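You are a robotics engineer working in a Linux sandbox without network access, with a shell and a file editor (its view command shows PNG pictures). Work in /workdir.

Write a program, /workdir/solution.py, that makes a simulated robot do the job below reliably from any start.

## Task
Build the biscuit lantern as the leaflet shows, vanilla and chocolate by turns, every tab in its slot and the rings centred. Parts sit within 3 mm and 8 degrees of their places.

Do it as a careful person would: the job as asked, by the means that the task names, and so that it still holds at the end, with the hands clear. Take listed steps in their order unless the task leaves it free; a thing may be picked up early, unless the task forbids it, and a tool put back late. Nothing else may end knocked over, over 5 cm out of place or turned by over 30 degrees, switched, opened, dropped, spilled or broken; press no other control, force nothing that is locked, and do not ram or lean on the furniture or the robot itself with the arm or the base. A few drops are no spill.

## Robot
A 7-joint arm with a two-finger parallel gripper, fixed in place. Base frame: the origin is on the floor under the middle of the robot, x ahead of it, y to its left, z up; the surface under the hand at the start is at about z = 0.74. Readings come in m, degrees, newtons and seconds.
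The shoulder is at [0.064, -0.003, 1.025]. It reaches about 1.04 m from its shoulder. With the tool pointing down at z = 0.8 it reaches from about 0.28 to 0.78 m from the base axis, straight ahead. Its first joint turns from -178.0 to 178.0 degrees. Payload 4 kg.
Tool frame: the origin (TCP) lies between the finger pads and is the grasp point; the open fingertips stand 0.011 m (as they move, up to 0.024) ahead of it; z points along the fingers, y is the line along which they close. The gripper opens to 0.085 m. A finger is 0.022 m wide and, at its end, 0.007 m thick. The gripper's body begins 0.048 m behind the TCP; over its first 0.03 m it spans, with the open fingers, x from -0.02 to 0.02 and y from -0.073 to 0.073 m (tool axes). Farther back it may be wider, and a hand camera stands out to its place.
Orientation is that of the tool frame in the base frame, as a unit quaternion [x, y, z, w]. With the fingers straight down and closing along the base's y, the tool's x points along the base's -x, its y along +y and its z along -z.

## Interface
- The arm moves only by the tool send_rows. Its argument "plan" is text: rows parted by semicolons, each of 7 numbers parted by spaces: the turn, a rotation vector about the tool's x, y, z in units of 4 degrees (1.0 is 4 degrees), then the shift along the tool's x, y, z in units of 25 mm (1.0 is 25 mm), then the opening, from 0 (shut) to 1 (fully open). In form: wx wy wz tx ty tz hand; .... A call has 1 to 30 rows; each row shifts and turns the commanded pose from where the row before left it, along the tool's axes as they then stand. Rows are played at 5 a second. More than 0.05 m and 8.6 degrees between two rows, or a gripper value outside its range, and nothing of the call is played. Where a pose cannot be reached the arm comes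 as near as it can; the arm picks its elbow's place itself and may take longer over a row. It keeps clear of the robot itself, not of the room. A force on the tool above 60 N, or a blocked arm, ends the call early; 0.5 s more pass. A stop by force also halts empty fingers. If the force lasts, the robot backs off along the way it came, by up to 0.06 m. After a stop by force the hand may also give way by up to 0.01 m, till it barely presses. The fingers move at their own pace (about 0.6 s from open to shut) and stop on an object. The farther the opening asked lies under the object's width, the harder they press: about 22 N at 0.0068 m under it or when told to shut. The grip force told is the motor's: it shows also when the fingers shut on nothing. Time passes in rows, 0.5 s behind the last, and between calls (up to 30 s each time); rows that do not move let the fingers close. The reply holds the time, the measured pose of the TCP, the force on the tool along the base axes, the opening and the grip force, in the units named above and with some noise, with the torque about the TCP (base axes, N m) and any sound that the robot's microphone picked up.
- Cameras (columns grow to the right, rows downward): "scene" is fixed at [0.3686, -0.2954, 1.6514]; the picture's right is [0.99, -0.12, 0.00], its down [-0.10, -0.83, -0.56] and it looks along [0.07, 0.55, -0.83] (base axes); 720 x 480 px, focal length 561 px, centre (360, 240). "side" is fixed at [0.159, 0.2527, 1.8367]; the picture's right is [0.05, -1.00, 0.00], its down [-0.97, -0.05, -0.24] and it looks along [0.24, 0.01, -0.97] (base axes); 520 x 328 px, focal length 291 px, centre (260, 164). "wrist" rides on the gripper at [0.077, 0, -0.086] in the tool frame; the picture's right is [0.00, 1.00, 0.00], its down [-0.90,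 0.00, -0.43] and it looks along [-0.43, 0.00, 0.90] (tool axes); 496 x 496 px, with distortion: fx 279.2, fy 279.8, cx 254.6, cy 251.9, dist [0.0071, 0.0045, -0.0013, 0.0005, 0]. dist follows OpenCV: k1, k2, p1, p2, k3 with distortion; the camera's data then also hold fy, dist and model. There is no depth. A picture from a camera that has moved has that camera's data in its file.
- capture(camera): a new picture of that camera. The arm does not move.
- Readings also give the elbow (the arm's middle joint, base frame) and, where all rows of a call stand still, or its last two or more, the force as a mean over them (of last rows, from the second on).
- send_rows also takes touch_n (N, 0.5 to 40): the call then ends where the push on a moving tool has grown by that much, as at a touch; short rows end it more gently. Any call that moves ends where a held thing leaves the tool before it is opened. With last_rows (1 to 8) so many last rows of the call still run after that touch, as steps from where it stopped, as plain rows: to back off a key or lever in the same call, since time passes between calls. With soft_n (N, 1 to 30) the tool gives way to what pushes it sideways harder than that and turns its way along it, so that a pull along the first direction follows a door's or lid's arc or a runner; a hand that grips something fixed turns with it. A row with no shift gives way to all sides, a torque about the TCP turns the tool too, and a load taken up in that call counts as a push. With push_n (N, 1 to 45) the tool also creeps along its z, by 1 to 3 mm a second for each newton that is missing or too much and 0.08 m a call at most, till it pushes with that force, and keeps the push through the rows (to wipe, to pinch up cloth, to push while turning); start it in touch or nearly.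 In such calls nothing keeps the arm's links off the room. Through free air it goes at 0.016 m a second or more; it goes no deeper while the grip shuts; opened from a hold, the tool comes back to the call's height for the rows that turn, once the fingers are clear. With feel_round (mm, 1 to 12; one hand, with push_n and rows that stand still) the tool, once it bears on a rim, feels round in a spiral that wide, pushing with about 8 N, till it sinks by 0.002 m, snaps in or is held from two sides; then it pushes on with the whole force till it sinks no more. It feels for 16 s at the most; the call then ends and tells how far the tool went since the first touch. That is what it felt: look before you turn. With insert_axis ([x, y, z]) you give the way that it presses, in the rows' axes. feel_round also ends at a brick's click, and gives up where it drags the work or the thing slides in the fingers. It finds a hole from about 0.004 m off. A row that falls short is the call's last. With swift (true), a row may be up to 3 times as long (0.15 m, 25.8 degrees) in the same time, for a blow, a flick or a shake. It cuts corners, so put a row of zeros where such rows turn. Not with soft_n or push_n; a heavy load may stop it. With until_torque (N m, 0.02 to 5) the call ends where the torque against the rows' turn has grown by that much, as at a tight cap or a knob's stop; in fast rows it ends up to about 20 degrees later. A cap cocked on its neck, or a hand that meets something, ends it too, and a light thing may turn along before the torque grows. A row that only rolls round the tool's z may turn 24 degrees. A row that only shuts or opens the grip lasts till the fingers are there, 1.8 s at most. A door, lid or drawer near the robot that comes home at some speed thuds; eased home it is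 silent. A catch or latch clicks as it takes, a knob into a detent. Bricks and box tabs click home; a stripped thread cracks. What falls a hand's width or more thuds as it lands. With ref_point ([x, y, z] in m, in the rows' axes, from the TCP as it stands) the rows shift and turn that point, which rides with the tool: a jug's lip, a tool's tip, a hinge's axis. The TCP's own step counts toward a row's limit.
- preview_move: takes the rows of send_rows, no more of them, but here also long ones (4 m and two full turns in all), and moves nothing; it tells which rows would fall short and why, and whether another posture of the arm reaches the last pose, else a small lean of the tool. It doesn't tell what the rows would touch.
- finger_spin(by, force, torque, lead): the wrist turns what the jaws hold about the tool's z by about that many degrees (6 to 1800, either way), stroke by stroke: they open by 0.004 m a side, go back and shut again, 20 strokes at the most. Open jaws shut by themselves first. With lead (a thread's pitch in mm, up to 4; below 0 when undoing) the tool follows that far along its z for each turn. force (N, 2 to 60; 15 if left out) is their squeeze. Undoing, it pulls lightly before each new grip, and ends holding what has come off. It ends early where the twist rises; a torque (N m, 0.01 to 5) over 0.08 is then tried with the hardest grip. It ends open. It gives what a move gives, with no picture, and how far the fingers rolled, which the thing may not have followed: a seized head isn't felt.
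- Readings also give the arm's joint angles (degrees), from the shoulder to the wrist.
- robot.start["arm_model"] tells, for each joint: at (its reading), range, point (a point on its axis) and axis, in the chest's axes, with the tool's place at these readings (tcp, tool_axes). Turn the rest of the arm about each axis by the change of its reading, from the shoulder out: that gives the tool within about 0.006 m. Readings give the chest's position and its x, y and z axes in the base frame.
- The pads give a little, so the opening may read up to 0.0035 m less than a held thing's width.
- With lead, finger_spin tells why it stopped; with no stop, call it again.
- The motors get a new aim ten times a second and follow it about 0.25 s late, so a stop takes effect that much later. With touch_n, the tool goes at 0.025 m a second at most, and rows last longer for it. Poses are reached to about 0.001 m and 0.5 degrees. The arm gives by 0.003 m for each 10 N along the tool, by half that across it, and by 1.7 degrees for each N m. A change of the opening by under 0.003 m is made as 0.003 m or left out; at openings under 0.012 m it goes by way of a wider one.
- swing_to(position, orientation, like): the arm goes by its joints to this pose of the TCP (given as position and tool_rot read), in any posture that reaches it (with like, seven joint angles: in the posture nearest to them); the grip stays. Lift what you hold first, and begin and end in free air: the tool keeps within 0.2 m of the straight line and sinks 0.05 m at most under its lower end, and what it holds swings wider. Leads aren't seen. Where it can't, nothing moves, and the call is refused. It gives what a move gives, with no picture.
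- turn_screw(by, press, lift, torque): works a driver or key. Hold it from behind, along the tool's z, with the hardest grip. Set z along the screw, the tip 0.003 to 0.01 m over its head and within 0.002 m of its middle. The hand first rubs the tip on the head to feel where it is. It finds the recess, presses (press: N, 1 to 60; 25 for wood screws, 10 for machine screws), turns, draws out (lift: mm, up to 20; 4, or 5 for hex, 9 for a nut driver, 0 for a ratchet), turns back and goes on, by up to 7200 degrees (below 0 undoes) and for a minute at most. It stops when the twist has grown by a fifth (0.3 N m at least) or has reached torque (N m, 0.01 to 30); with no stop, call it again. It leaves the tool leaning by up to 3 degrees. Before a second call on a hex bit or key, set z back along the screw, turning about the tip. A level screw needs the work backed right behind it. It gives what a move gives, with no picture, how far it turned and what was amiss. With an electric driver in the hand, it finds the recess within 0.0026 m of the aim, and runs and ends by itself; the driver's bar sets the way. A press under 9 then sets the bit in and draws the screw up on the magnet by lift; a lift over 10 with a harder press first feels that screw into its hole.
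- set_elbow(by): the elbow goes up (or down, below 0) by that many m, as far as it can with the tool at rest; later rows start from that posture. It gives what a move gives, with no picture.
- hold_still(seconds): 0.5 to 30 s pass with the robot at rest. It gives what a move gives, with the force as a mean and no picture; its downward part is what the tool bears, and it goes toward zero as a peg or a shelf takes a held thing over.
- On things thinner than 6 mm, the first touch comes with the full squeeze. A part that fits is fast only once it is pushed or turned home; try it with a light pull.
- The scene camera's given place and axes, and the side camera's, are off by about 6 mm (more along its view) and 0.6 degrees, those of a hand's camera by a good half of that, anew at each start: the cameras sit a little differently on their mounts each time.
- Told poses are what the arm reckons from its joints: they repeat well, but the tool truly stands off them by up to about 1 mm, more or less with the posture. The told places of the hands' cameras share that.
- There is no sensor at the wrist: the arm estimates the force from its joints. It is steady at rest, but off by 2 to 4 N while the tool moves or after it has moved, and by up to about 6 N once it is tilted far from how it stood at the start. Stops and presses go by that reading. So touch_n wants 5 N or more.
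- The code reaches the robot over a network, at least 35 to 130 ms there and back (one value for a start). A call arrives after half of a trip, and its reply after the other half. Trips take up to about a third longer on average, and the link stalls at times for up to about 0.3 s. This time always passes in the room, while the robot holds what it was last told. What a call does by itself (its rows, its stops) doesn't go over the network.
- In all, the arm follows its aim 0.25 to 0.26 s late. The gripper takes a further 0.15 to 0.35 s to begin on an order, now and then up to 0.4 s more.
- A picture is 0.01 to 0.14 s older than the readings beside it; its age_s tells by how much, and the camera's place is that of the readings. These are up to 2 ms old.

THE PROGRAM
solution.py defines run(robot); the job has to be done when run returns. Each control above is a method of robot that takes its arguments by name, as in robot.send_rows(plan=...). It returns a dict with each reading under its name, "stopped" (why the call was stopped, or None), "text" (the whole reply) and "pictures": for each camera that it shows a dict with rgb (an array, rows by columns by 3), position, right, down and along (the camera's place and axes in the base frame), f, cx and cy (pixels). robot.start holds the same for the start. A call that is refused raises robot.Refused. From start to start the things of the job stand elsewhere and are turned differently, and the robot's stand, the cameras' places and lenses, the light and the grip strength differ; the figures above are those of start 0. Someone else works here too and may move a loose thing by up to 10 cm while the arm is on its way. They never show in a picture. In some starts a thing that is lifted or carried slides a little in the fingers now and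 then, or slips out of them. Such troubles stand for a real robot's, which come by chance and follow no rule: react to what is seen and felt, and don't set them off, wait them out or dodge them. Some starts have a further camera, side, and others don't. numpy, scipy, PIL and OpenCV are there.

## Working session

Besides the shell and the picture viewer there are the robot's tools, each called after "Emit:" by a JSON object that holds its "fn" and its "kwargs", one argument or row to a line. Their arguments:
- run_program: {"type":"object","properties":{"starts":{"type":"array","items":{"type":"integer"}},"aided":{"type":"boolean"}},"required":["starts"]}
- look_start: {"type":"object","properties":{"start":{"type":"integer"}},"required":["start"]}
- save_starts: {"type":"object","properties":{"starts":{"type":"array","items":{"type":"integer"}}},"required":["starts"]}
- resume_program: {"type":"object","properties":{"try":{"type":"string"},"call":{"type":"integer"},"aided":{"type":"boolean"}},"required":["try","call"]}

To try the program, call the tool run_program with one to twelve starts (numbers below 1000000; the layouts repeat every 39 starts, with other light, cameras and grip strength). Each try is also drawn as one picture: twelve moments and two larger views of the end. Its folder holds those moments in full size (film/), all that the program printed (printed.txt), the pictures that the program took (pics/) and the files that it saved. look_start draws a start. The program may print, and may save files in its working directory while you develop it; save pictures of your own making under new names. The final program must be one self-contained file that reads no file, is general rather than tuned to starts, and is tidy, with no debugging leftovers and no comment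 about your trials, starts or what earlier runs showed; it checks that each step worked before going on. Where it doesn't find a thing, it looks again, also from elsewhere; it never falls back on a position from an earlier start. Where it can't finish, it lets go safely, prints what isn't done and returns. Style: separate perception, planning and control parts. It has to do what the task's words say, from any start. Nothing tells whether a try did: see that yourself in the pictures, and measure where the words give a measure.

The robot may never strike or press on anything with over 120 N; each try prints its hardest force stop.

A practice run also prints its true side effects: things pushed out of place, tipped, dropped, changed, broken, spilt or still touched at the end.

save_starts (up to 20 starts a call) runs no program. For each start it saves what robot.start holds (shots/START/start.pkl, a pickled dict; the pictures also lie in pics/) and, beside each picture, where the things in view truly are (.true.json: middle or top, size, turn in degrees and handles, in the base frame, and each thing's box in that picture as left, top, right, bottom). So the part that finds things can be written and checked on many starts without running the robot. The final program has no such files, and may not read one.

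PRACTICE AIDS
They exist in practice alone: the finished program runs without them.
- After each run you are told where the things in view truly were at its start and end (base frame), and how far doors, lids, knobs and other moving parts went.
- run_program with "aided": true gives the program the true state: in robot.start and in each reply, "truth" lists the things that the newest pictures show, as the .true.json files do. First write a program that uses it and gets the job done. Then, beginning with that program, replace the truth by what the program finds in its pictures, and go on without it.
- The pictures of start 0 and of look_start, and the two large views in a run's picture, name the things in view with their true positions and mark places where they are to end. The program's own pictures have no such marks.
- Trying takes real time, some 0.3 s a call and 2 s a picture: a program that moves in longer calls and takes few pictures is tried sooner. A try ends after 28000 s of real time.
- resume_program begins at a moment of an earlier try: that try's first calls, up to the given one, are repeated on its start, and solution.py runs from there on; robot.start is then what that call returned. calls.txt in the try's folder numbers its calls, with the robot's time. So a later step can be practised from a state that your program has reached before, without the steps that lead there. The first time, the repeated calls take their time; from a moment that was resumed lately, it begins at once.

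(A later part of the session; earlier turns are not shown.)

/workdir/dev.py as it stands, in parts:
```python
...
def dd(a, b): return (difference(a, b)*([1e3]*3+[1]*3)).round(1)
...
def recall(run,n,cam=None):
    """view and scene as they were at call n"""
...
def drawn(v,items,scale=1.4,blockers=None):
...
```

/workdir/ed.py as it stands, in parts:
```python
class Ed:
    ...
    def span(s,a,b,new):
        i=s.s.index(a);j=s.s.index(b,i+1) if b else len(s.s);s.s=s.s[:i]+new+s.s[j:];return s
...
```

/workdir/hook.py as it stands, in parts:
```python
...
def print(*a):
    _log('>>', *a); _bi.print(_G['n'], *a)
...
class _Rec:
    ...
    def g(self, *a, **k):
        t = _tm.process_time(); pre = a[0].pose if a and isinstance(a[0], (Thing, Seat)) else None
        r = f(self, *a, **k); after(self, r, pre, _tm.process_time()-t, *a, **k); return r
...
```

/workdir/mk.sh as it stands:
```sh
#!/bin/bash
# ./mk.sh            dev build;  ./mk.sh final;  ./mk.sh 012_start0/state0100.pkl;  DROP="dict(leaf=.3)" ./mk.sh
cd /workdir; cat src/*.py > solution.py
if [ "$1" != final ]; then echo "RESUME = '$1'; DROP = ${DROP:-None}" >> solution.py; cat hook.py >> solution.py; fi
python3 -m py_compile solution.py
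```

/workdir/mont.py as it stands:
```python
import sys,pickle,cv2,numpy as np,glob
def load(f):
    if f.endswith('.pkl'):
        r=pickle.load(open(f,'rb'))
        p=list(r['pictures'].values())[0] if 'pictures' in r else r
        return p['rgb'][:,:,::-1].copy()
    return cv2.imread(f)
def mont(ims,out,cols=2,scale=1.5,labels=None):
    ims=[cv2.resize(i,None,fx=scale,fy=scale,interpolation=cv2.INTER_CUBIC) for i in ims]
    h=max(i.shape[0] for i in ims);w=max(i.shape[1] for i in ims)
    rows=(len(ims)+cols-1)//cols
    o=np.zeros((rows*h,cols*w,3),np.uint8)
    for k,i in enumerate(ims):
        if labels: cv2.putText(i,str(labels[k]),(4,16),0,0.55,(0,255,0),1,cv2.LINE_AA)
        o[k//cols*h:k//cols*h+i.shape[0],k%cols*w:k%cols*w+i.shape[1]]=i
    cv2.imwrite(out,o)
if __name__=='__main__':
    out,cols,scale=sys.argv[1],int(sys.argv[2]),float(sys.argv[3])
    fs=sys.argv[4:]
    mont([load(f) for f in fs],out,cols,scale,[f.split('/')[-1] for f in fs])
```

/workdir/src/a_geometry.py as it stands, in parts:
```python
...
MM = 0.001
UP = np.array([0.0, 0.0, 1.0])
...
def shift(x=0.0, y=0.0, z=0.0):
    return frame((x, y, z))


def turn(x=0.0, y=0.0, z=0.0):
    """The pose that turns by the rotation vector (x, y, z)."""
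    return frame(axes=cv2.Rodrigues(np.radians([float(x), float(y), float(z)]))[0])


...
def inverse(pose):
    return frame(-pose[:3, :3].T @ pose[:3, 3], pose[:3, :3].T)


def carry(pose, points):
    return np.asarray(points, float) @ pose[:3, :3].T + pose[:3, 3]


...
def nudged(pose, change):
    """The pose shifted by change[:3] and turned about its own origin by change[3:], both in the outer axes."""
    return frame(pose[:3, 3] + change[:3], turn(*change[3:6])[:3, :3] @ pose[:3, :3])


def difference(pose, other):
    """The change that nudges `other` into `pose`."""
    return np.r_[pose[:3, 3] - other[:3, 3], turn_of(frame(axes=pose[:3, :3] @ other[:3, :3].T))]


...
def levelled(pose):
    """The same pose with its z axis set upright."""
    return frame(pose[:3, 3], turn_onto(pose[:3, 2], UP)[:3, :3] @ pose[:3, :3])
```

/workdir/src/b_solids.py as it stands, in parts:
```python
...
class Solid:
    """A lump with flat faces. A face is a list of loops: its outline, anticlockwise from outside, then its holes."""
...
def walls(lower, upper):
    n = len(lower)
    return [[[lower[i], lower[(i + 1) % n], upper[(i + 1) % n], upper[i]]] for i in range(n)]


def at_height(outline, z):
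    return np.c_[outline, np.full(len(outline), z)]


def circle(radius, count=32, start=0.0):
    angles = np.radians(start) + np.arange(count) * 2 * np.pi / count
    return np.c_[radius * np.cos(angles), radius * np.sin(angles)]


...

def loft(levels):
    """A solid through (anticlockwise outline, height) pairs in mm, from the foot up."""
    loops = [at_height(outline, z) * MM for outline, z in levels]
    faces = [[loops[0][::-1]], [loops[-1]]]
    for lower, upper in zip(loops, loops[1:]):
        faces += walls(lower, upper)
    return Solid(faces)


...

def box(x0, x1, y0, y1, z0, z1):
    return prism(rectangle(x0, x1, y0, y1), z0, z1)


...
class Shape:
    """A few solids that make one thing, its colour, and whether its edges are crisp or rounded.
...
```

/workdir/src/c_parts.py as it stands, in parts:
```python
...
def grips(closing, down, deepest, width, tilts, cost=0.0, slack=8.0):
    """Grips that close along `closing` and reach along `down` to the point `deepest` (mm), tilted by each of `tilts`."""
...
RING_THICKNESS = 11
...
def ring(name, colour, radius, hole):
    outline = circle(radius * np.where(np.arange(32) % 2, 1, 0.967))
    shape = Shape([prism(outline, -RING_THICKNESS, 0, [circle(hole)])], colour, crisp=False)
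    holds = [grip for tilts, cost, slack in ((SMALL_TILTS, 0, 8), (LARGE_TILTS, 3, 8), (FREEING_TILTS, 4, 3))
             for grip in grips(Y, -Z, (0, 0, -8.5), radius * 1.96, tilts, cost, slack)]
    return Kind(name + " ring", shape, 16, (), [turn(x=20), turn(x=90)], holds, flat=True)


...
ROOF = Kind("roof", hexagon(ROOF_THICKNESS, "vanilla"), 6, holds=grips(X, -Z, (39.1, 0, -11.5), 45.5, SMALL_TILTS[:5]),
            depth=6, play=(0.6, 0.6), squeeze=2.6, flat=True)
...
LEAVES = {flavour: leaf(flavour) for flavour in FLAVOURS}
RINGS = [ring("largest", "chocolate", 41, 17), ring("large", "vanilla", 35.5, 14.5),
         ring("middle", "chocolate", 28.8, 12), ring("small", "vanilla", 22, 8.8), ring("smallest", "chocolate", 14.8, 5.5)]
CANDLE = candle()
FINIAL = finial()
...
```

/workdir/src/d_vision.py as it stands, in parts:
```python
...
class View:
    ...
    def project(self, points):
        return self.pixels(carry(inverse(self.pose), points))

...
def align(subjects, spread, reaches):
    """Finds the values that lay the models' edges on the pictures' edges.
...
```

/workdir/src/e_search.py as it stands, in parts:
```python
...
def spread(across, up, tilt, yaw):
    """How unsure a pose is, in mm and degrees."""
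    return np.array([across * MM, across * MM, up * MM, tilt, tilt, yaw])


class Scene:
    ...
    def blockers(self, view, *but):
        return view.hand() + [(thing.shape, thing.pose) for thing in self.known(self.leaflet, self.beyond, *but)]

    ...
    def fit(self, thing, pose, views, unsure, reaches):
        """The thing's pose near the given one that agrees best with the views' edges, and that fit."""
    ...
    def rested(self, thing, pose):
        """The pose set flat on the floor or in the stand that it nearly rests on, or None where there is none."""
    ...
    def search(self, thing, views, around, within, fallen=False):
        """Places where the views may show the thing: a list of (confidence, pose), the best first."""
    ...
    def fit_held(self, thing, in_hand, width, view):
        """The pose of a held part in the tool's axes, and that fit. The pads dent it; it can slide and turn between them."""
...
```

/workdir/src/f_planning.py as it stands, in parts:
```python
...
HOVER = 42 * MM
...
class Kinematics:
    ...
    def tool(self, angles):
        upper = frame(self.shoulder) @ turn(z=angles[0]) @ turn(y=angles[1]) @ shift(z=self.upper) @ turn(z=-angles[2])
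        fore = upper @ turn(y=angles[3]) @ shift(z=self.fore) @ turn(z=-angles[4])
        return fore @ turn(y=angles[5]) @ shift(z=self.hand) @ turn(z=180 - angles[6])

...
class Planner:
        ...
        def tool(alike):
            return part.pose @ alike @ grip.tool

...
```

View /workdir/v/a.png

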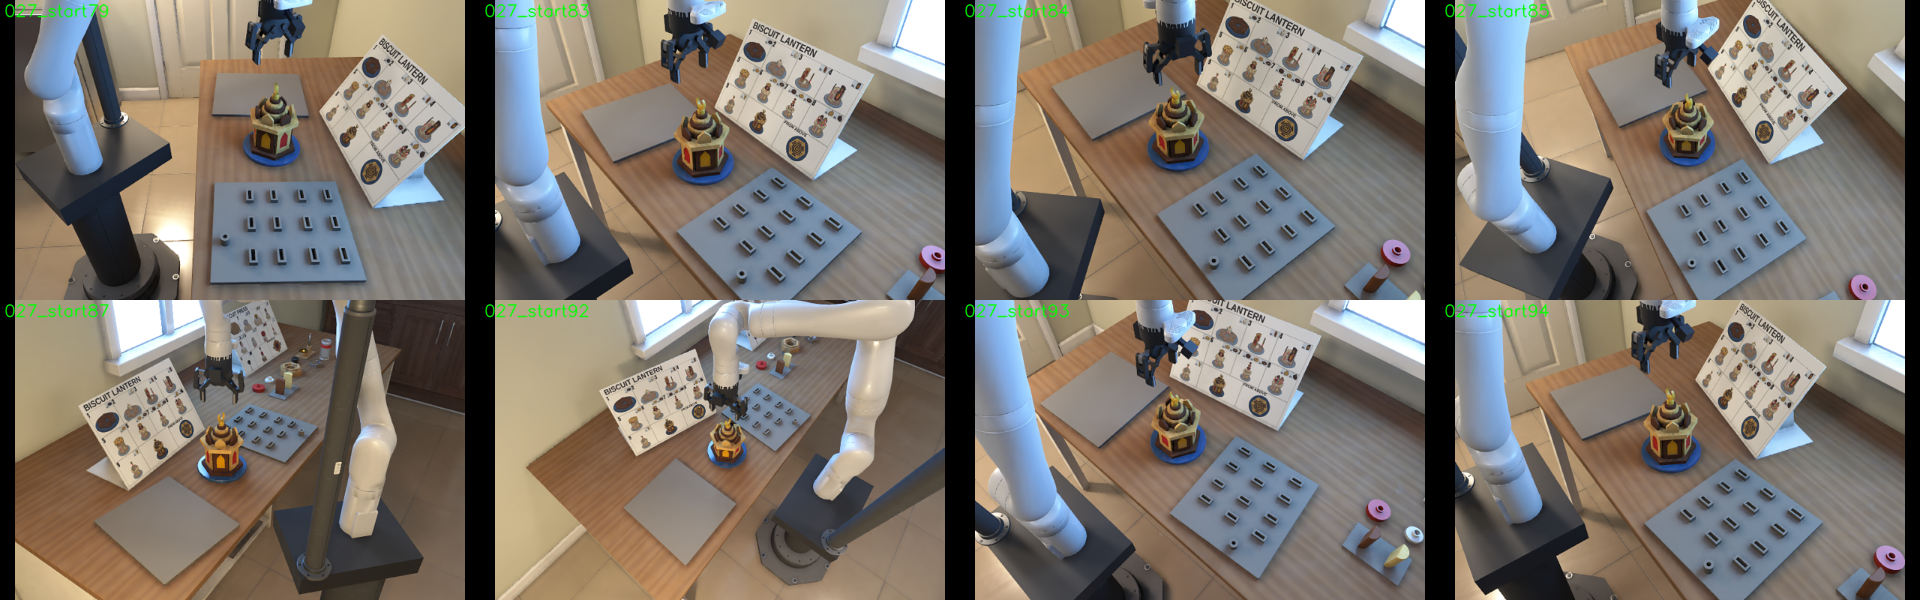

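```bash
cd /workdir && cat > fin.py <<'E'
import sys,glob,re,numpy as np
for a in sys.argv[1:]:
  for d in sorted(glob.glob('runs/%s*'%a)):
    L=open(d+'/log.txt').read().split('\n');last={}
    for l in L:
        m=re.search(r'seated (\w+ ring|finial|roof|candle) (\w+) .*?\[(.*?)\]',l)
        if m: last[m[1]]=(m[2],np.array(m[3].split(),float))
    print(d[5:],' '.join('%s %s %.1f'%(k.split()[0],v[0][0],np.hypot(*v[1][:2]))+(' y%.0f t%.0f'%(v[1][5],np.hypot(*v[1][3:5])) if k=='finial' else '') for k,v in last.items()))
E
python3 fin.py 026 027; grep -A75 "STEP 11" runs/027_start87/log.txt | cut -c1-170 | grep -v -E "route|track|settle"
```

```text
026_start39 candle T 0.2 roof T 0.2 largest T 0.6 large T 0.7 middle T 0.9 small T 0.5 smallest T 0.2 finial T 0.8 y1 t0
026_start42 candle T 0.8 roof T 0.5 largest T 1.4 large T 0.8 middle T 0.4 small T 2.5 smallest T 1.1 finial T 1.1 y-0 t0
026_start50 candle T 0.8 roof T 0.2 largest T 0.2 large T 0.4 middle T 0.6 small T 0.5 smallest T 0.9 finial T 1.1 y0 t0
026_start64 candle T 0.6 roof T 0.4 largest T 0.9 large T 0.5 middle T 1.3 small T 0.9 smallest T 1.3 finial T 1.8 y-1 t0
026_start68 candle T 1.1 roof T 0.6 largest T 0.9 large T 0.2 middle T 0.9 small T 1.2 smallest T 0.4 finial T 1.0 y1 t0
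026_start69 candle T 0.8 roof T 0.6 largest T 0.2 large T 0.4 middle T 0.9 small T 0.4 smallest T 0.9 finial T 1.9 y-1 t0
026_start70 candle T 0.5 roof T 0.6 largest T 0.5 large T 0.5 middle T 0.4 small T 0.2 smallest T 1.0 finial T 1.5 y1 t0
026_start74 candle T 0.8 roof T 0.6 largest T 0.7 large T 0.7 middle T 0.3 small T 0.2 smallest T 0.5 finial T 0.6 y0 t0
027_start79 candle T 1.5 roof T 0.4 largest T 0.9 large T 0.9 middle T 0.6 small T 1.5 smallest T 0.3 finial T 0.1 y-0 t0
027_start83 candle T 1.3 roof T 0.5 largest T 0.7 large T 0.3 middle T 0.6 small T 0.4 smallest T 1.0 finial T 0.4 y-0 t0
027_start84 candle T 0.9 roof T 0.5 largest T 0.7 large T 0.3 middle T 0.1 small T 1.4 smallest T 0.4 finial T 0.5 y-0 t0
027_start85 candle T 1.1 roof T 0.6 largest T 0.7 large T 0.3 middle T 0.6 small T 0.1 smallest T 0.4 finial T 0.8 y1 t0
027_start87 candle T 1.0 roof T 0.7 largest T 1.1 large T 0.3 middle T 0.9 small T 1.7 smallest T 0.3 finial T 0.8 y0 t0
027_start92 candle T 0.3 roof T 1.1 largest T 0.7 large T 0.5 middle T 0.6 small T 2.5 smallest T 0.4 finial T 1.6 y-0 t0
027_start93 candle T 0.7 roof T 0.4 largest T 1.0 large T 0.4 middle T 0.5 small T 0.1 smallest T 1.2 finial T 0.8 y0 t0
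027_start94 candle T 0.7 roof T 0.8 largest T 0.7 large T 0.8 middle T 0.1 small T 0.8 smallest T 0.3 finial T 0.8 y-1 t0
515  781 ==== STEP 11 small ring
515  781 CHOOSE small ring [ 47.4 572.2 760.6] y-167.8 t0.0 w43 cost 1.5 lean 0/0 [77 11 50 47] [91  0 58  0]  4.0s
523  798  feel True [-0.5 0.2 0.2 -0.1 -0.1 -0.0]
549  826  pinch 11 43.4>43.7/1.1/m1.3 43.2>43.7/0.5 42.8>43.7/1.6/m1.8
554  834  held 0.74/0.71 [-0.9 -0.2 -0.6 -0.1 5.4 -0.1] dent 0.5 0.5s T[-0.4  1.  47.3] y0 t0
554  834  follow True 0.91/0.93 [-0.1 0.3 0.3 -0.0 0.0 0.1] T[0.1 0.2 0. ] y-30 t0
556  839  held 0.70/0.72 [-0.1 -0.2 -0.1 0.1 0.6 -0.0] dent 0.1 0.5s T[ 0.2  1.1 47.3] y0 t0
556  839  follow True 0.93/0.93 [0.3 -0.5 -0.5 0.0 -0.0 -0.0] T[-0.4  0.4 -0.5] y-30 t0
558  843  feel True left 3.0
559  843  held 0.79/0.81 [0.5 -0.2 -1.2 0.0 1.8 -0.1] dent 0.5 0.5s T[ 0.1  1.2 26.2] y0 t0
559  843  follow True 0.92/0.92 [-0.2 -0.0 0.3 0.0 -0.0 -0.0] T[-0.3  0.5 -0.2] y-30 t0
561  846  feel True left 0.3
564  849  follow True 0.92/0.91 [-0.2 0.2 -0.1 0.0 -0.0 -0.0] T[-0.   0.5 -0.4] y-30 t0
564  849  seated small ring False 0.69/0.70 0.68/0.64 [-0.2 -2.5 0.0 -0.0 0.0 0.1] T[-1.7  3.4 22.2] y0 t0
569  858  follow True 0.92/0.92 [0.2 0.3 0.4 -0.0 0.0 0.0] T[0.1 0.3 0.1] y-30 t0
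569  858  seated small ring False 0.70/0.71 0.67/0.64 [-0.3 -2.1 -0.1 -0.0 0.0 0.7] T[-1.3  2.9 22.4] y1 t0
569  858 == look over
574  871  follow True 0.94/0.95 [0.1 0.1 -0.4 0.0 -0.0 -0.0] T[ 0.   0.1 -0.3] y-30 t0
574  871  seated largest ring True 0.86/0.86 0.87/0.86 [-1.0 -0.5 -0.0 0.0 0.0 0.0] T[0.3 0.2 0.2] y0 t0
574  871  seated large ring True 0.84/0.83 0.85/0.85 [0.1 0.4 -0.0 0.0 0.0 0.0] T[0.2 0.8 0.2] y0 t0
574  871  seated middle ring True 0.94/0.94 0.94/0.94 [-0.8 0.7 -0.0 0.0 0.0 0.0] T[ 1.   1.2 11.2] y0 t0
574  871 == again 11 small ring
574  871 CHOOSE small ring [402.7 334.9 901.9] y-134.3 t0.1 w43 cost 1.8 lean 0/0 [91  0 58 23] [91  0 58 24] HOP 4.8s
581  891  feel True [-0.5 0.3 -0.0 0.1 0.2 0.0]
603  916  pinch 9 43.6>43.9/1.2/m1.0 43.2>43.7/2.1/m1.7
605  917  held 0.66/0.69 [-2.3 0.2 3.3 -0.0 -2.1 -0.0] dent 0.1 0.4s T[-1.9  0.  22.1] y0 t0
605  917  follow True 0.90/0.90 [0.1 0.1 0.2 0.0 0.0 -0.0] T[-0.  -0.1 -0.1] y-30 t0
607  919  feel True left -0.6
610  922  follow True 0.91/0.90 [-0.1 -0.3 0.0 0.0 0.0 0.0] T[-0.1  0.2 -0.1] y-30 t0
610  922  seated small ring False 0.77/0.77 0.81/0.83 [-2.3 -0.8 -0.1 -0.0 0.0 0.5] T[ 0.8  3.4 22.3] y1 t0
615  931  follow True 0.87/0.86 [-0.4 0.2 -0.2 -0.0 -0.0 -0.0] T[ 0.3  0.3 -0.4] y-30 t0
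615  931  seated small ring False 0.75/0.76 0.74/0.70 [-2.0 -0.7 -0.1 -0.0 0.0 0.5] T[ 1.1  3.2 22.1] y1 t0
615  931 == look over
620  943  follow True 0.87/0.88 [-0.3 -0.0 0.4 0.0 0.0 -0.1] T[0.4 0.5 0. ] y30 t0
620  943  seated largest ring True 0.82/0.81 0.86/0.85 [-0.9 -0.4 -0.0 0.0 0.0 0.0] T[0.8 0.4 0.5] y-0 t0
620  943  seated large ring True 0.79/0.78 0.79/0.79 [0.0 0.6 -0.0 0.0 0.0 0.0] T[0.8 1.1 0.5] y-0 t0
620  943  seated middle ring True 0.90/0.90 0.93/0.94 [-0.7 0.8 -0.0 0.0 0.0 0.0] T[ 1.4  1.5 11.5] y-0 t0
620  943 == again 11 small ring
620  943 CHOOSE small ring [405.1 335.2 901.6] y-134.4 t0.1 w43 cost 2.0 lean 0/0 [ 91   0  58 113] [ 91   0  58 114] HOP 3.7s
627  964  feel True [0.1 0.2 -0.2 -0.0 0.0 -0.1]
649  989  pinch 9 43.6>43.9/1.2/m1.3 43.4>43.9/0.8 43.2>43.7/2.2/m2.0
651  990  held 0.75/0.76 [-1.5 0.3 2.9 -0.2 -1.6 -0.1] dent -0.0 0.4s T[ 3.1  2.6 22.5] y1 t0
651  990  follow True 0.83/0.84 [0.5 0.1 -0.1 -0.0 -0.0 0.1] T[ 0.1  0.1 -0.1] y-30 t0
654  994  feel True left -0.8
657  997  follow True 0.88/0.87 [0.0 0.2 0.1 -0.0 0.0 -0.0] T[ 0.2 -0.   0. ] y-30 t0
657  997  seated small ring True 0.82/0.82 0.87/0.90 [0.6 -1.6 0.0 0.0 0.0 0.0] T[-1.4  1.6 22.5] y0 t0
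657  997 ==== STEP 12 smallest ring
657  997 CHOOSE smallest ring [195.2 554.1 760.8] y-94.0 t0.0 w29 cost 1.9 lean 0/0 [78  0 50 32] [90  0 60  0]  3.9s
664 1013  feel True [-0.0 0.4 0.1 0.1 -0.1 0.0]
682 1033  pinch 8 29.0>29.5/2.1/m2.0
686 1039  held 0.71/0.73 [-0.2 -0.3 0.1 0.2 0.5 0.1] dent 0.2 0.4s T[-0.3  0.8 57.7] y0 t0
686 1039  follow True 0.91/0.92 [0.2 -0.3 -0.1 -0.0 0.0 0.0] T[-0.1  0.  -0.1] y-30 t0
688 1042  feel True left 2.9
689 1042  held 0.68/0.70 [0.1 -0.3 0.0 0.1 0.5 0.1] dent 0.1 0.4s T[-0.3  0.7 36.4] y0 t0
689 1042  follow True 0.92/0.93 [-0.1 -0.1 -0.0 -0.0 0.0 -0.0] T[-0.   0.2 -0.1] y-30 t0
691 1045  feel True left -0.2
694 1048  follow True 0.93/0.93 [0.0 0.2 -0.2 -0.0 0.0 0.0] T[ 0.1  0.  -0.3] y-30 t0
```

```bash
cd /workdir && cat > /tmp/e.py <<'E'
from dev import *
ims=[];lab=[]
for run,n in (('027_start87',559),('027_start87',605),('027_start87',651),('027_start87',610),('027_start87',657),('027_start87',689)):
    v,S=recall(run,n)
    if v.load:
        th=v.load;w=th.kind.grips[0].width
        ih,f=S.fit_held(th,v.in_hand,w,v);pose=v.tool@ih
    else:
        th=[t for t in S.things if t.kind is RINGS[3]][0];pose=th.pose
        pose,f=S.fit(th,pose,[v],spread(2,0.3,0.01,3),(6,4,2,2))
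    c=v.project(carry(pose,th.shape.middle)).astype(int);s=4;h=78
    im=drawn(v,[(th.shape,pose)],s)[(c[1]-h)*s:(c[1]+h)*s,(c[0]-h)*s:(c[0]+h)*s].copy();ims.append(im);lab.append('%d %.2f'%(n,f.support))
mont(ims,'v/a.png',3,1,lab)
E
python3 - < /tmp/e.py
```

```text
(no output)
```

View /workdir/v/a.png

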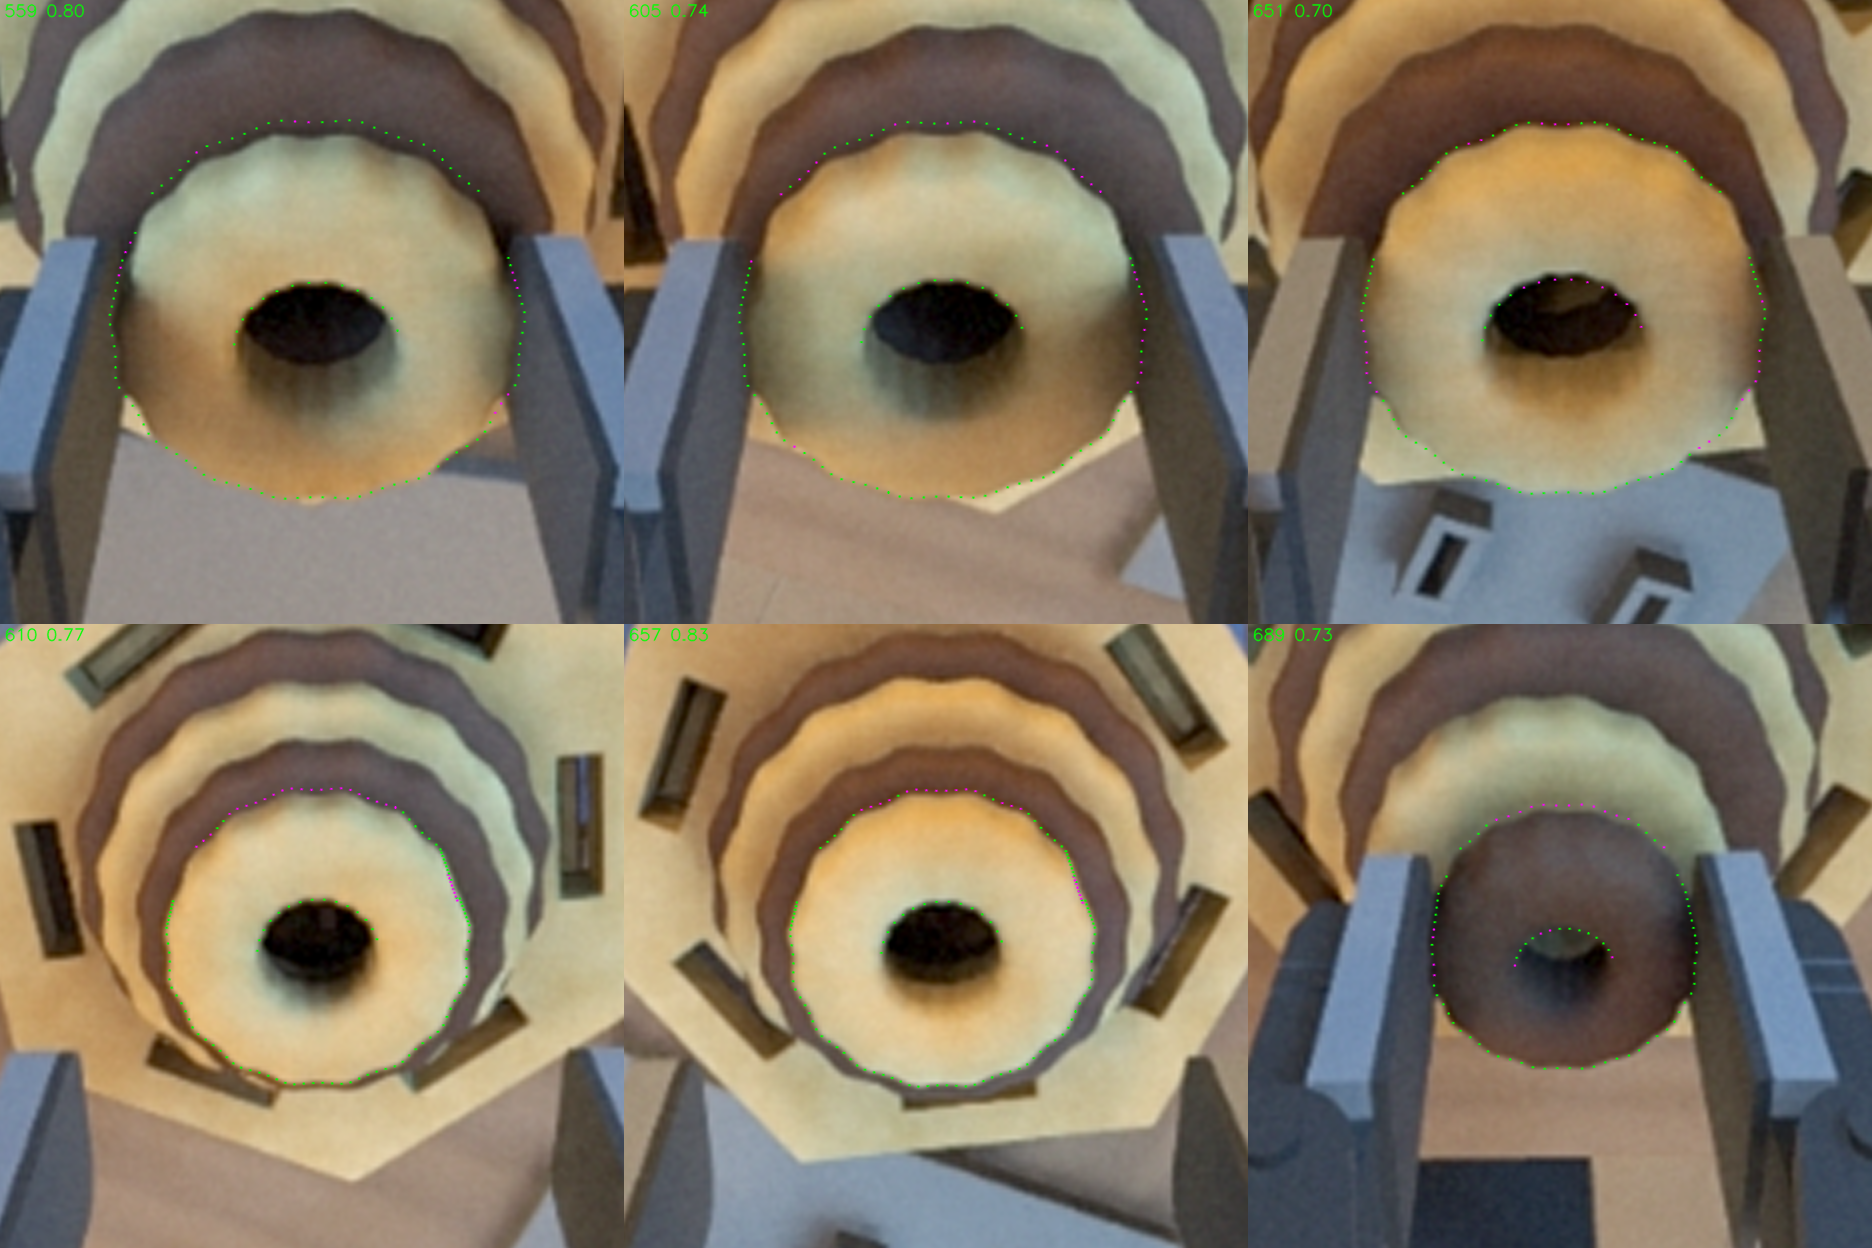

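```bash
cd /workdir && export OMP_NUM_THREADS=1 && cat > /tmp/e2.py <<'E'
from ed import Ed
with Ed('src/b_solids.py') as e:
    e.span('def loft(levels):','def box(','''def loft(levels, holes=()):
    """A solid through (anticlockwise outline, height) pairs in mm, from the foot up. Of its holes only the rims count as edges."""
    loops = [at_height(outline, z) * MM for outline, z in levels]
    faces = [[loops[0][::-1]], [loops[-1]]]
    for lower, upper in zip(loops, loops[1:]):
        faces += walls(lower, upper)
    for hole in holes:
        bottom, top = (at_height(hole[::-1], z) * MM for _, z in (levels[0], levels[-1]))
        faces[0].append(bottom[::-1])
        faces[1].append(top)
        faces += walls(top - 0.1 * MM * UP, top) + walls(bottom, bottom + 0.1 * MM * UP)
    return Solid(faces)


def prism(outline, z0, z1, holes=()):
    return loft([(outline, z0), (outline, z1)], holes)


''')
E
cat ed.py; python3 - < /tmp/e2.py; sed -n '/^def loft/,/^def lathe/p' src/b_solids.py
cat > t_r.py <<'E'
from dev import *
import re,time
from scipy.optimize import minimize
def ring_shape(colour,R,b0,h0,b1,h1,hole,amp=0.033):
    o=lambda r: circle(r*np.where(np.arange(32)%2,1,1-amp))
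    return Shape([loft([(o(R-b0),-11),(o(R),-11+h0),(o(R),-h1),(o(R-b1),0)],[circle(hole)])],colour,crisp=False)
def gather(k,runs):
    kind=RINGS[k];out=[]
    for d in runs:
        L=open(d+'/log.txt').read().split('\n');cur=None;ns=[]
        for l in L:
            if 'CHOOSE' in l: cur=('CHOOSE '+kind.name) in l and ' t0.0 ' in l
            if cur and (' track True' in l or ('seated '+kind.name+' ') in l): ns.append(int(l.split()[0]))
            if 'look over' in l: cur=False
        for n in ns[:3]:
            v,S=recall(d[5:],n);th=[t for t in S.things if t.kind is kind][0]
            if th.pose is None: continue
            p=S.rested(th,th.pose)
            if p is None: continue
            p=max((S.fit(th,p@turn(z=y),[v],spread(2,0.01,0.01,5),(6,4,2,2)) for y in (0,7,15)),key=lambda f:f[1].merit)[0]
            out.append((v,S.blockers(v,th),p))
    return out
def score(shape,data,detail=False):
    s=[]
    for v,bl,p in data:
        f=align(lambda x:[(v,shape,nudged(p,x),bl)],spread(1.5,0.01,0.01,3),(3,2));s.append(f.support)
    return np.mean(s)
if __name__=='__main__':
    runs=sorted(glob.glob('runs/02[67]*'))
    for k in map(int,sys.argv[1:]):
        data=gather(k,runs);kind=RINGS[k];R=kind.shape.corners[:,0].max()*1e3;R=[41,35.5,28.8,22,14.8][k];hole=[17,14.5,12,8.8,5.5][k]
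        print(kind.name,len(data),'old',score(kind.shape,data),flush=True)
        x=np.array([R,.5,1.,.5,1.,hole,.033]);st=np.array([.3,.5,1.5,.5,1.5,.3,.01]);f=lambda x:score(ring_shape(kind.shape.colour,*x),data) if min(x[1:5])>0.04 and x[2]+x[4]<10.9 else 0
        best=f(x)
        for it in range(3):
            for i in range(7):
                for sg in (1,-1):
                    moved=False
                    while True:
                        y=x.copy();y[i]+=sg*st[i];y[1:5]=np.maximum(y[1:5],.05);s=f(y)
                        if s>best+5e-4: x,best,moved=y,s,True
                        else: break
                    if moved: break
            st*=.6;print(x,best,flush=True)
E
(timeout 570 python3 t_r.py 3 4 > /tmp/r1.txt 2>&1 &) ; timeout 570 python3 t_r.py 2 1 0 > /tmp/r2.txt 2>&1; cat /tmp/r1.txt /tmp/r2.txt
```

```text
class Ed:
    def __init__(s,f): s.f='/workdir/'+f;s.s=open(s.f).read()
    def rep(s,a,b):
        assert s.s.count(a)==1,(s.s.count(a),a);s.s=s.s.replace(a,b);return s
    def span(s,a,b,new):
        i=s.s.index(a);j=s.s.index(b,i+1) if b else len(s.s);s.s=s.s[:i]+new+s.s[j:];return s
    def __enter__(s): return s
    def __exit__(s,t,*a):
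        if t is None: open(s.f,'w').write(s.s)
def loft(levels, holes=()):
    """A solid through (anticlockwise outline, height) pairs in mm, from the foot up. Of its holes only the rims count as edges."""
    loops = [at_height(outline, z) * MM for outline, z in levels]
    faces = [[loops[0][::-1]], [loops[-1]]]
    for lower, upper in zip(loops, loops[1:]):
        faces += walls(lower, upper)
    for hole in holes:
        bottom, top = (at_height(hole[::-1], z) * MM for _, z in (levels[0], levels[-1]))
        faces[0].append(bottom[::-1])
        faces[1].append(top)
        faces += walls(top - 0.1 * MM * UP, top) + walls(bottom, bottom + 0.1 * MM * UP)
    return Solid(faces)


def prism(outline, z0, z1, holes=()):
    return loft([(outline, z0), (outline, z1)], holes)


def box(x0, x1, y0, y1, z0, z1):
    return prism(rectangle(x0, x1, y0, y1), z0, z1)


def lathe(profile, count=24):
small ring 29 old 0.733963389074451
[22.     0.5    2.5    1.     1.     9.1    0.023] 0.862937991892021
[21.82   0.8    2.5    0.4    1.     8.92   0.017] 0.8874031335172504
[21.82   0.62   2.5    0.4    1.     8.92   0.021] 0.8897395549424267
smallest ring 42 old 0.8534244646294328
[14.8    0.5    1.     1.     1.     5.5    0.023] 0.9278397910790556
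[14.8    0.5    1.     1.     1.     5.32   0.017] 0.9321877265053358
[14.8    0.5    1.     1.     1.     5.32   0.017] 0.9321877265053358
middle ring 39 old 0.8151829933316628
[29.1    0.5    2.5    1.     1.    12.3    0.033] 0.8938998948229858
[29.1    1.1    2.5    1.     1.    12.12   0.027] 0.9117189263963806
[29.1    1.1    3.04   1.     1.    12.12   0.027] 0.9145701905528529
large ring 42 old 0.8243319882696344
[35.5    0.5    2.5    0.05   1.    14.5    0.033] 0.9004232891262693
[35.32   0.5    2.5    0.05   0.05  14.68   0.033] 0.9172611424404338
[35.32   0.5    2.5    0.05   0.05  14.68   0.029] 0.9186288913795625
largest ring 48 old 0.7832315991260937
[41.     0.5    2.5    0.5    1.    16.7    0.033] 0.8917139635597842
[41.18   0.8    4.3    0.8    1.    16.7    0.033] 0.9077699723893184
[41.18   0.8    2.68   0.8    1.    16.808  0.033] 0.919954905572749
```

```bash
cd /workdir && export OMP_NUM_THREADS=1 && cat > t_r2.py <<'E'
from dev import *
import re
res={}
for d in sorted(glob.glob('runs/02[67]*')):
    L=open(d+'/log.txt').read().split('\n');cur=None
    for l in L:
        m=re.search(r'CHOOSE (\w+ ring)',l)
        if 'CHOOSE' in l: cur=m and m[1];held=None
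        if cur and ' held ' in l: held=int(l.split()[0])
        if cur and held and 'seated '+cur in l:
            n=int(l.split()[0]);kind=[k for k in RINGS if k.name==cur][0];cur=None
            v,S=recall(d[5:],held);th=v.load
            if not th: continue
            g0=min((inverse(g.tool) for g in kind.grips),key=lambda g:np.linalg.norm(difference(g,v.in_hand)*[500,500,500,1,1,1]))
            ih,f=S.fit_held(th,g0,kind.grips[0].width,v)
            v2,S2=recall(d[5:],n);th2=[t for t in S2.things if t.kind is kind][0]
            p,f2=max((S2.fit(th2,S2.rested(th2,levelled(th2.pose))@turn(z=y),[v2],spread(2,0.3,0.01,3),(6,4,2,2)) for y in (0,7,15)),key=lambda f:f[1].merit)
            rel=v2.tool@shift(z=HOVER);e=(carry(rel@ih,kind.shape.middle)-carry(p,kind.shape.middle))@rel[:3,:3]*1e3
            res.setdefault(kind.name,[]).append(np.r_[e,dd(ih,g0)[:3],f.support,f2.support])
for k,r in res.items():
    r=np.array(r);print(k,len(r),'mean',r.mean(0).round(2),'sd',r.std(0).round(2)[:6],'max',np.hypot(r[:,0],r[:,1]).max().round(1))
E
python3 t_r2.py; cat > /tmp/e2.py <<'E'
from ed import Ed
with Ed('src/c_parts.py') as e:
    e.span('''    outline = circle(radius * np.where''','''    holds = [grip''','''    scallops = np.where(np.arange(32) % 2, 1, 0.992 - 0.0006 * radius)
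    profile = [(radius - 0.7, -RING_THICKNESS), (radius, 2.6 - RING_THICKNESS), (radius, -1), (radius - 0.7, 0)]
    shape = Shape([loft([(circle(size * scallops), z) for size, z in profile], [circle(hole)])], colour, crisp=False)
''')
    e.span('RINGS = [ring(','CANDLE = ','''RINGS = [ring("largest", "chocolate", 41.1, 16.8), ring("large", "vanilla", 35.5, 14.6), ring("middle", "chocolate", 29, 12.1),
         ring("small", "vanilla", 21.9, 8.9), ring("smallest", "chocolate", 14.8, 5.4)]
''')
E
python3 - < /tmp/e2.py;python3 t_r2.py
```

```text
largest ring 16 mean [-0.77 -0.06 -0.11 -0.76 -0.03  0.75  0.79  0.79] sd [0.33 0.33 0.4  0.49 0.31 0.31] max 1.3
large ring 16 mean [-0.05 -0.22  0.14 -0.29  0.1   0.39  0.77  0.84] sd [0.52 0.37 0.38 0.56 0.32 0.63] max 1.3
middle ring 16 mean [-0.68 -0.05  0.11 -0.14 -0.07  0.65  0.72  0.82] sd [0.59 0.33 0.3  0.92 0.41 0.36] max 1.8
small ring 23 mean [-0.94  0.07 -0.16 -0.58  0.05  1.04  0.75  0.83] sd [1.12 0.4  1.35 1.22 0.33 1.43] max 3.3
smallest ring 17 mean [-0.54 -0.02  0.21 -0.84  0.03  0.83  0.74  0.81] sd [0.91 0.36 0.77 1.47 0.37 0.59] max 2.6
largest ring 16 mean [-0.17 -0.02 -0.48 -0.04  0.02  0.07  0.86  0.92] sd [0.32 0.35 0.46 0.53 0.36 0.29] max 0.7
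large ring 16 mean [ 0.16 -0.22 -0.29  0.08  0.11 -0.31  0.85  0.91] sd [0.39 0.39 0.58 0.49 0.34 0.52] max 1.1
middle ring 16 mean [-0.36 -0.07 -0.25  0.08 -0.07  0.42  0.86  0.9 ] sd [0.57 0.32 0.62 0.93 0.48 0.84] max 1.8
small ring 23 mean [-0.18  0.04 -1.25  0.2   0.   -0.28  0.79  0.93] sd [0.53 0.43 1.87 1.06 0.3  0.52] max 1.4
smallest ring 17 mean [-0.47  0.   -0.65 -0.37  0.03 -0.11  0.89  0.91] sd [0.58 0.37 0.83 1.06 0.4  0.36] max 1.8
```

```bash
cd /workdir && export OMP_NUM_THREADS=1 && for r in 018_start11 021_start35 025_start74; do echo == $r; grep -B5 -A1 "slipped" runs/$r/log.txt | cut -c1-150; done; python3 - <<'E'
from dev import *
for k in RINGS+[ROOF,FINIAL,CANDLE]: print(k.name,len(k.shape.skin),[len(s.planes) for s in k.shape.solids],sum(map(len,k.shape.marks)))
E
```

```text
== 018_start11
540  945  route [(1.025), (0.995)] 0.1s
541  948    stop swing_to the held thing left the tool; the commanded pose is now the measured one [0.8, -1.3, -0.1] 0.0 21.5
541  948  swing False [ 34.6  35.6   1.2  85.9  -0.6  58.5 -35.5] [61.44 27.    0.   75.11 -0.07 77.86 73.6 ]
541  948    load 0.0/21.5
542  949  shut 0.0>0.0/21.3
543  950 >> Trying again: the finial slipped out of the fingers.
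550  976  find finial [547.  265.2 767.2] y-14.6 t152.9 [(0.46, 0.43), (0.59, 0.61), (0.5, 0.51)] 1.6s
--
707 1276  held 0.44/0.46 [-0.1 0.1 -0.1 -0.0 0.2 -0.0] dent 0.3 0.4s T[ -0.1   0.2 102.9] y-0 t0
707 1276  follow True 0.83/0.87 [0.3 -0.1 -0.0 0.0 0.0 0.1] T[ 0.2  0.1 -0.3] y30 t0
709 1282  feel True left 2.3
709 1282    load 30.1/0.0
710 1283    TEXT ['heard: thud, thud']
710 1283 >> Trying again: the smallest ring slipped out of the fingers.
715 1295  route [(1.021), (0.931)] 0.3s
== 021_start35
342  568  feel True left 8.4
343  568  held 0.58/0.57 [-0.5 -0.7 2.0 -0.6 1.1 -0.4] dent 1.2 0.9s T[-1.4  0.2  2.7] y-30 t4
345  572  settle [-0.2 0.1 -0.3 -0.2 -0.2 0.2]
346  573  feel True left 1.3
346  573    load 45.6/0.5
347  575 >> Trying again: the roof slipped out of the fingers.
354  598  find roof 3 [(0.31, '[341.5 410.1 814. ] y-135.5 t143.6')]  T[  5.4   5.5 -31.3] y29 t0 1.5s
== 025_start74
349  578  pinch 19 46.2>46.0/0.3 45.4>45.6/1.0 45.2>45.6/0.3 44.8>45.1/0.7 44.6>45.1/2.0 44.4>45.1/2.3 44.2>45.1/1.9 44.0>45.1/2.0 43.8>45.1/2.2 43.6>
350  580  route [(0.929), (0.899)] 0.3s
351  583    stop swing_to the held thing left the tool; the commanded pose is now the measured one [-0.3, -0.5, 0.9] 0.0432 0.0
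351  583  swing False [ 78.2  34.8  -0.4  96.5   0.1  48.4 -35.1] [  66.53   28.27   -0.     91.75    0.07   59.94 -111.61]
351  583    load 43.2/0.0
353  585 >> Trying again: the roof slipped out of the fingers.
360  609  find roof 3 [(0.79, '[118.1 485.9 763.1] y-36.1 t0.0'), (0.79, '[118.1 485.9 763.1] y-156.1 t0.0')]  T[ 0.1 -0.1 -0.9] y30 t0 4.8s
--
505  811  pinch 12 70.2>70.8/1.4 70.0>70.8/0.5 69.8>70.8/0.9 69.6>70.8/2.3
506  814    load 70.8/2.5
506  814  route [(0.903), (0.915)] 0.4s
508  824    TEXT ['heard: thud']
508  824    load 69.6/0.0
509  825 >> Trying again: the large ring slipped out of the fingers.
516  842  find large ring 3 [(0.57, '[320.  465.9 823. ] y16.7 t87.4'), (0.53, '[285.4 412.2 823.8] y-97.7 t84.0')]  T[-11.6  56.6 -41.2] y-5 t0 8.6s
largest ring 1568 [66] 1152
large ring 1432 [50] 1024
middle ring 1256 [66] 896
small ring 864 [66] 576
smallest ring 736 [162] 448
roof 2682 [8] 1404
finial 1516 [34, 98, 29] 1398
candle 1141 [98, 42] 1140
```

```bash
cd /workdir && ./mk.sh
```

```text
(no output)
```

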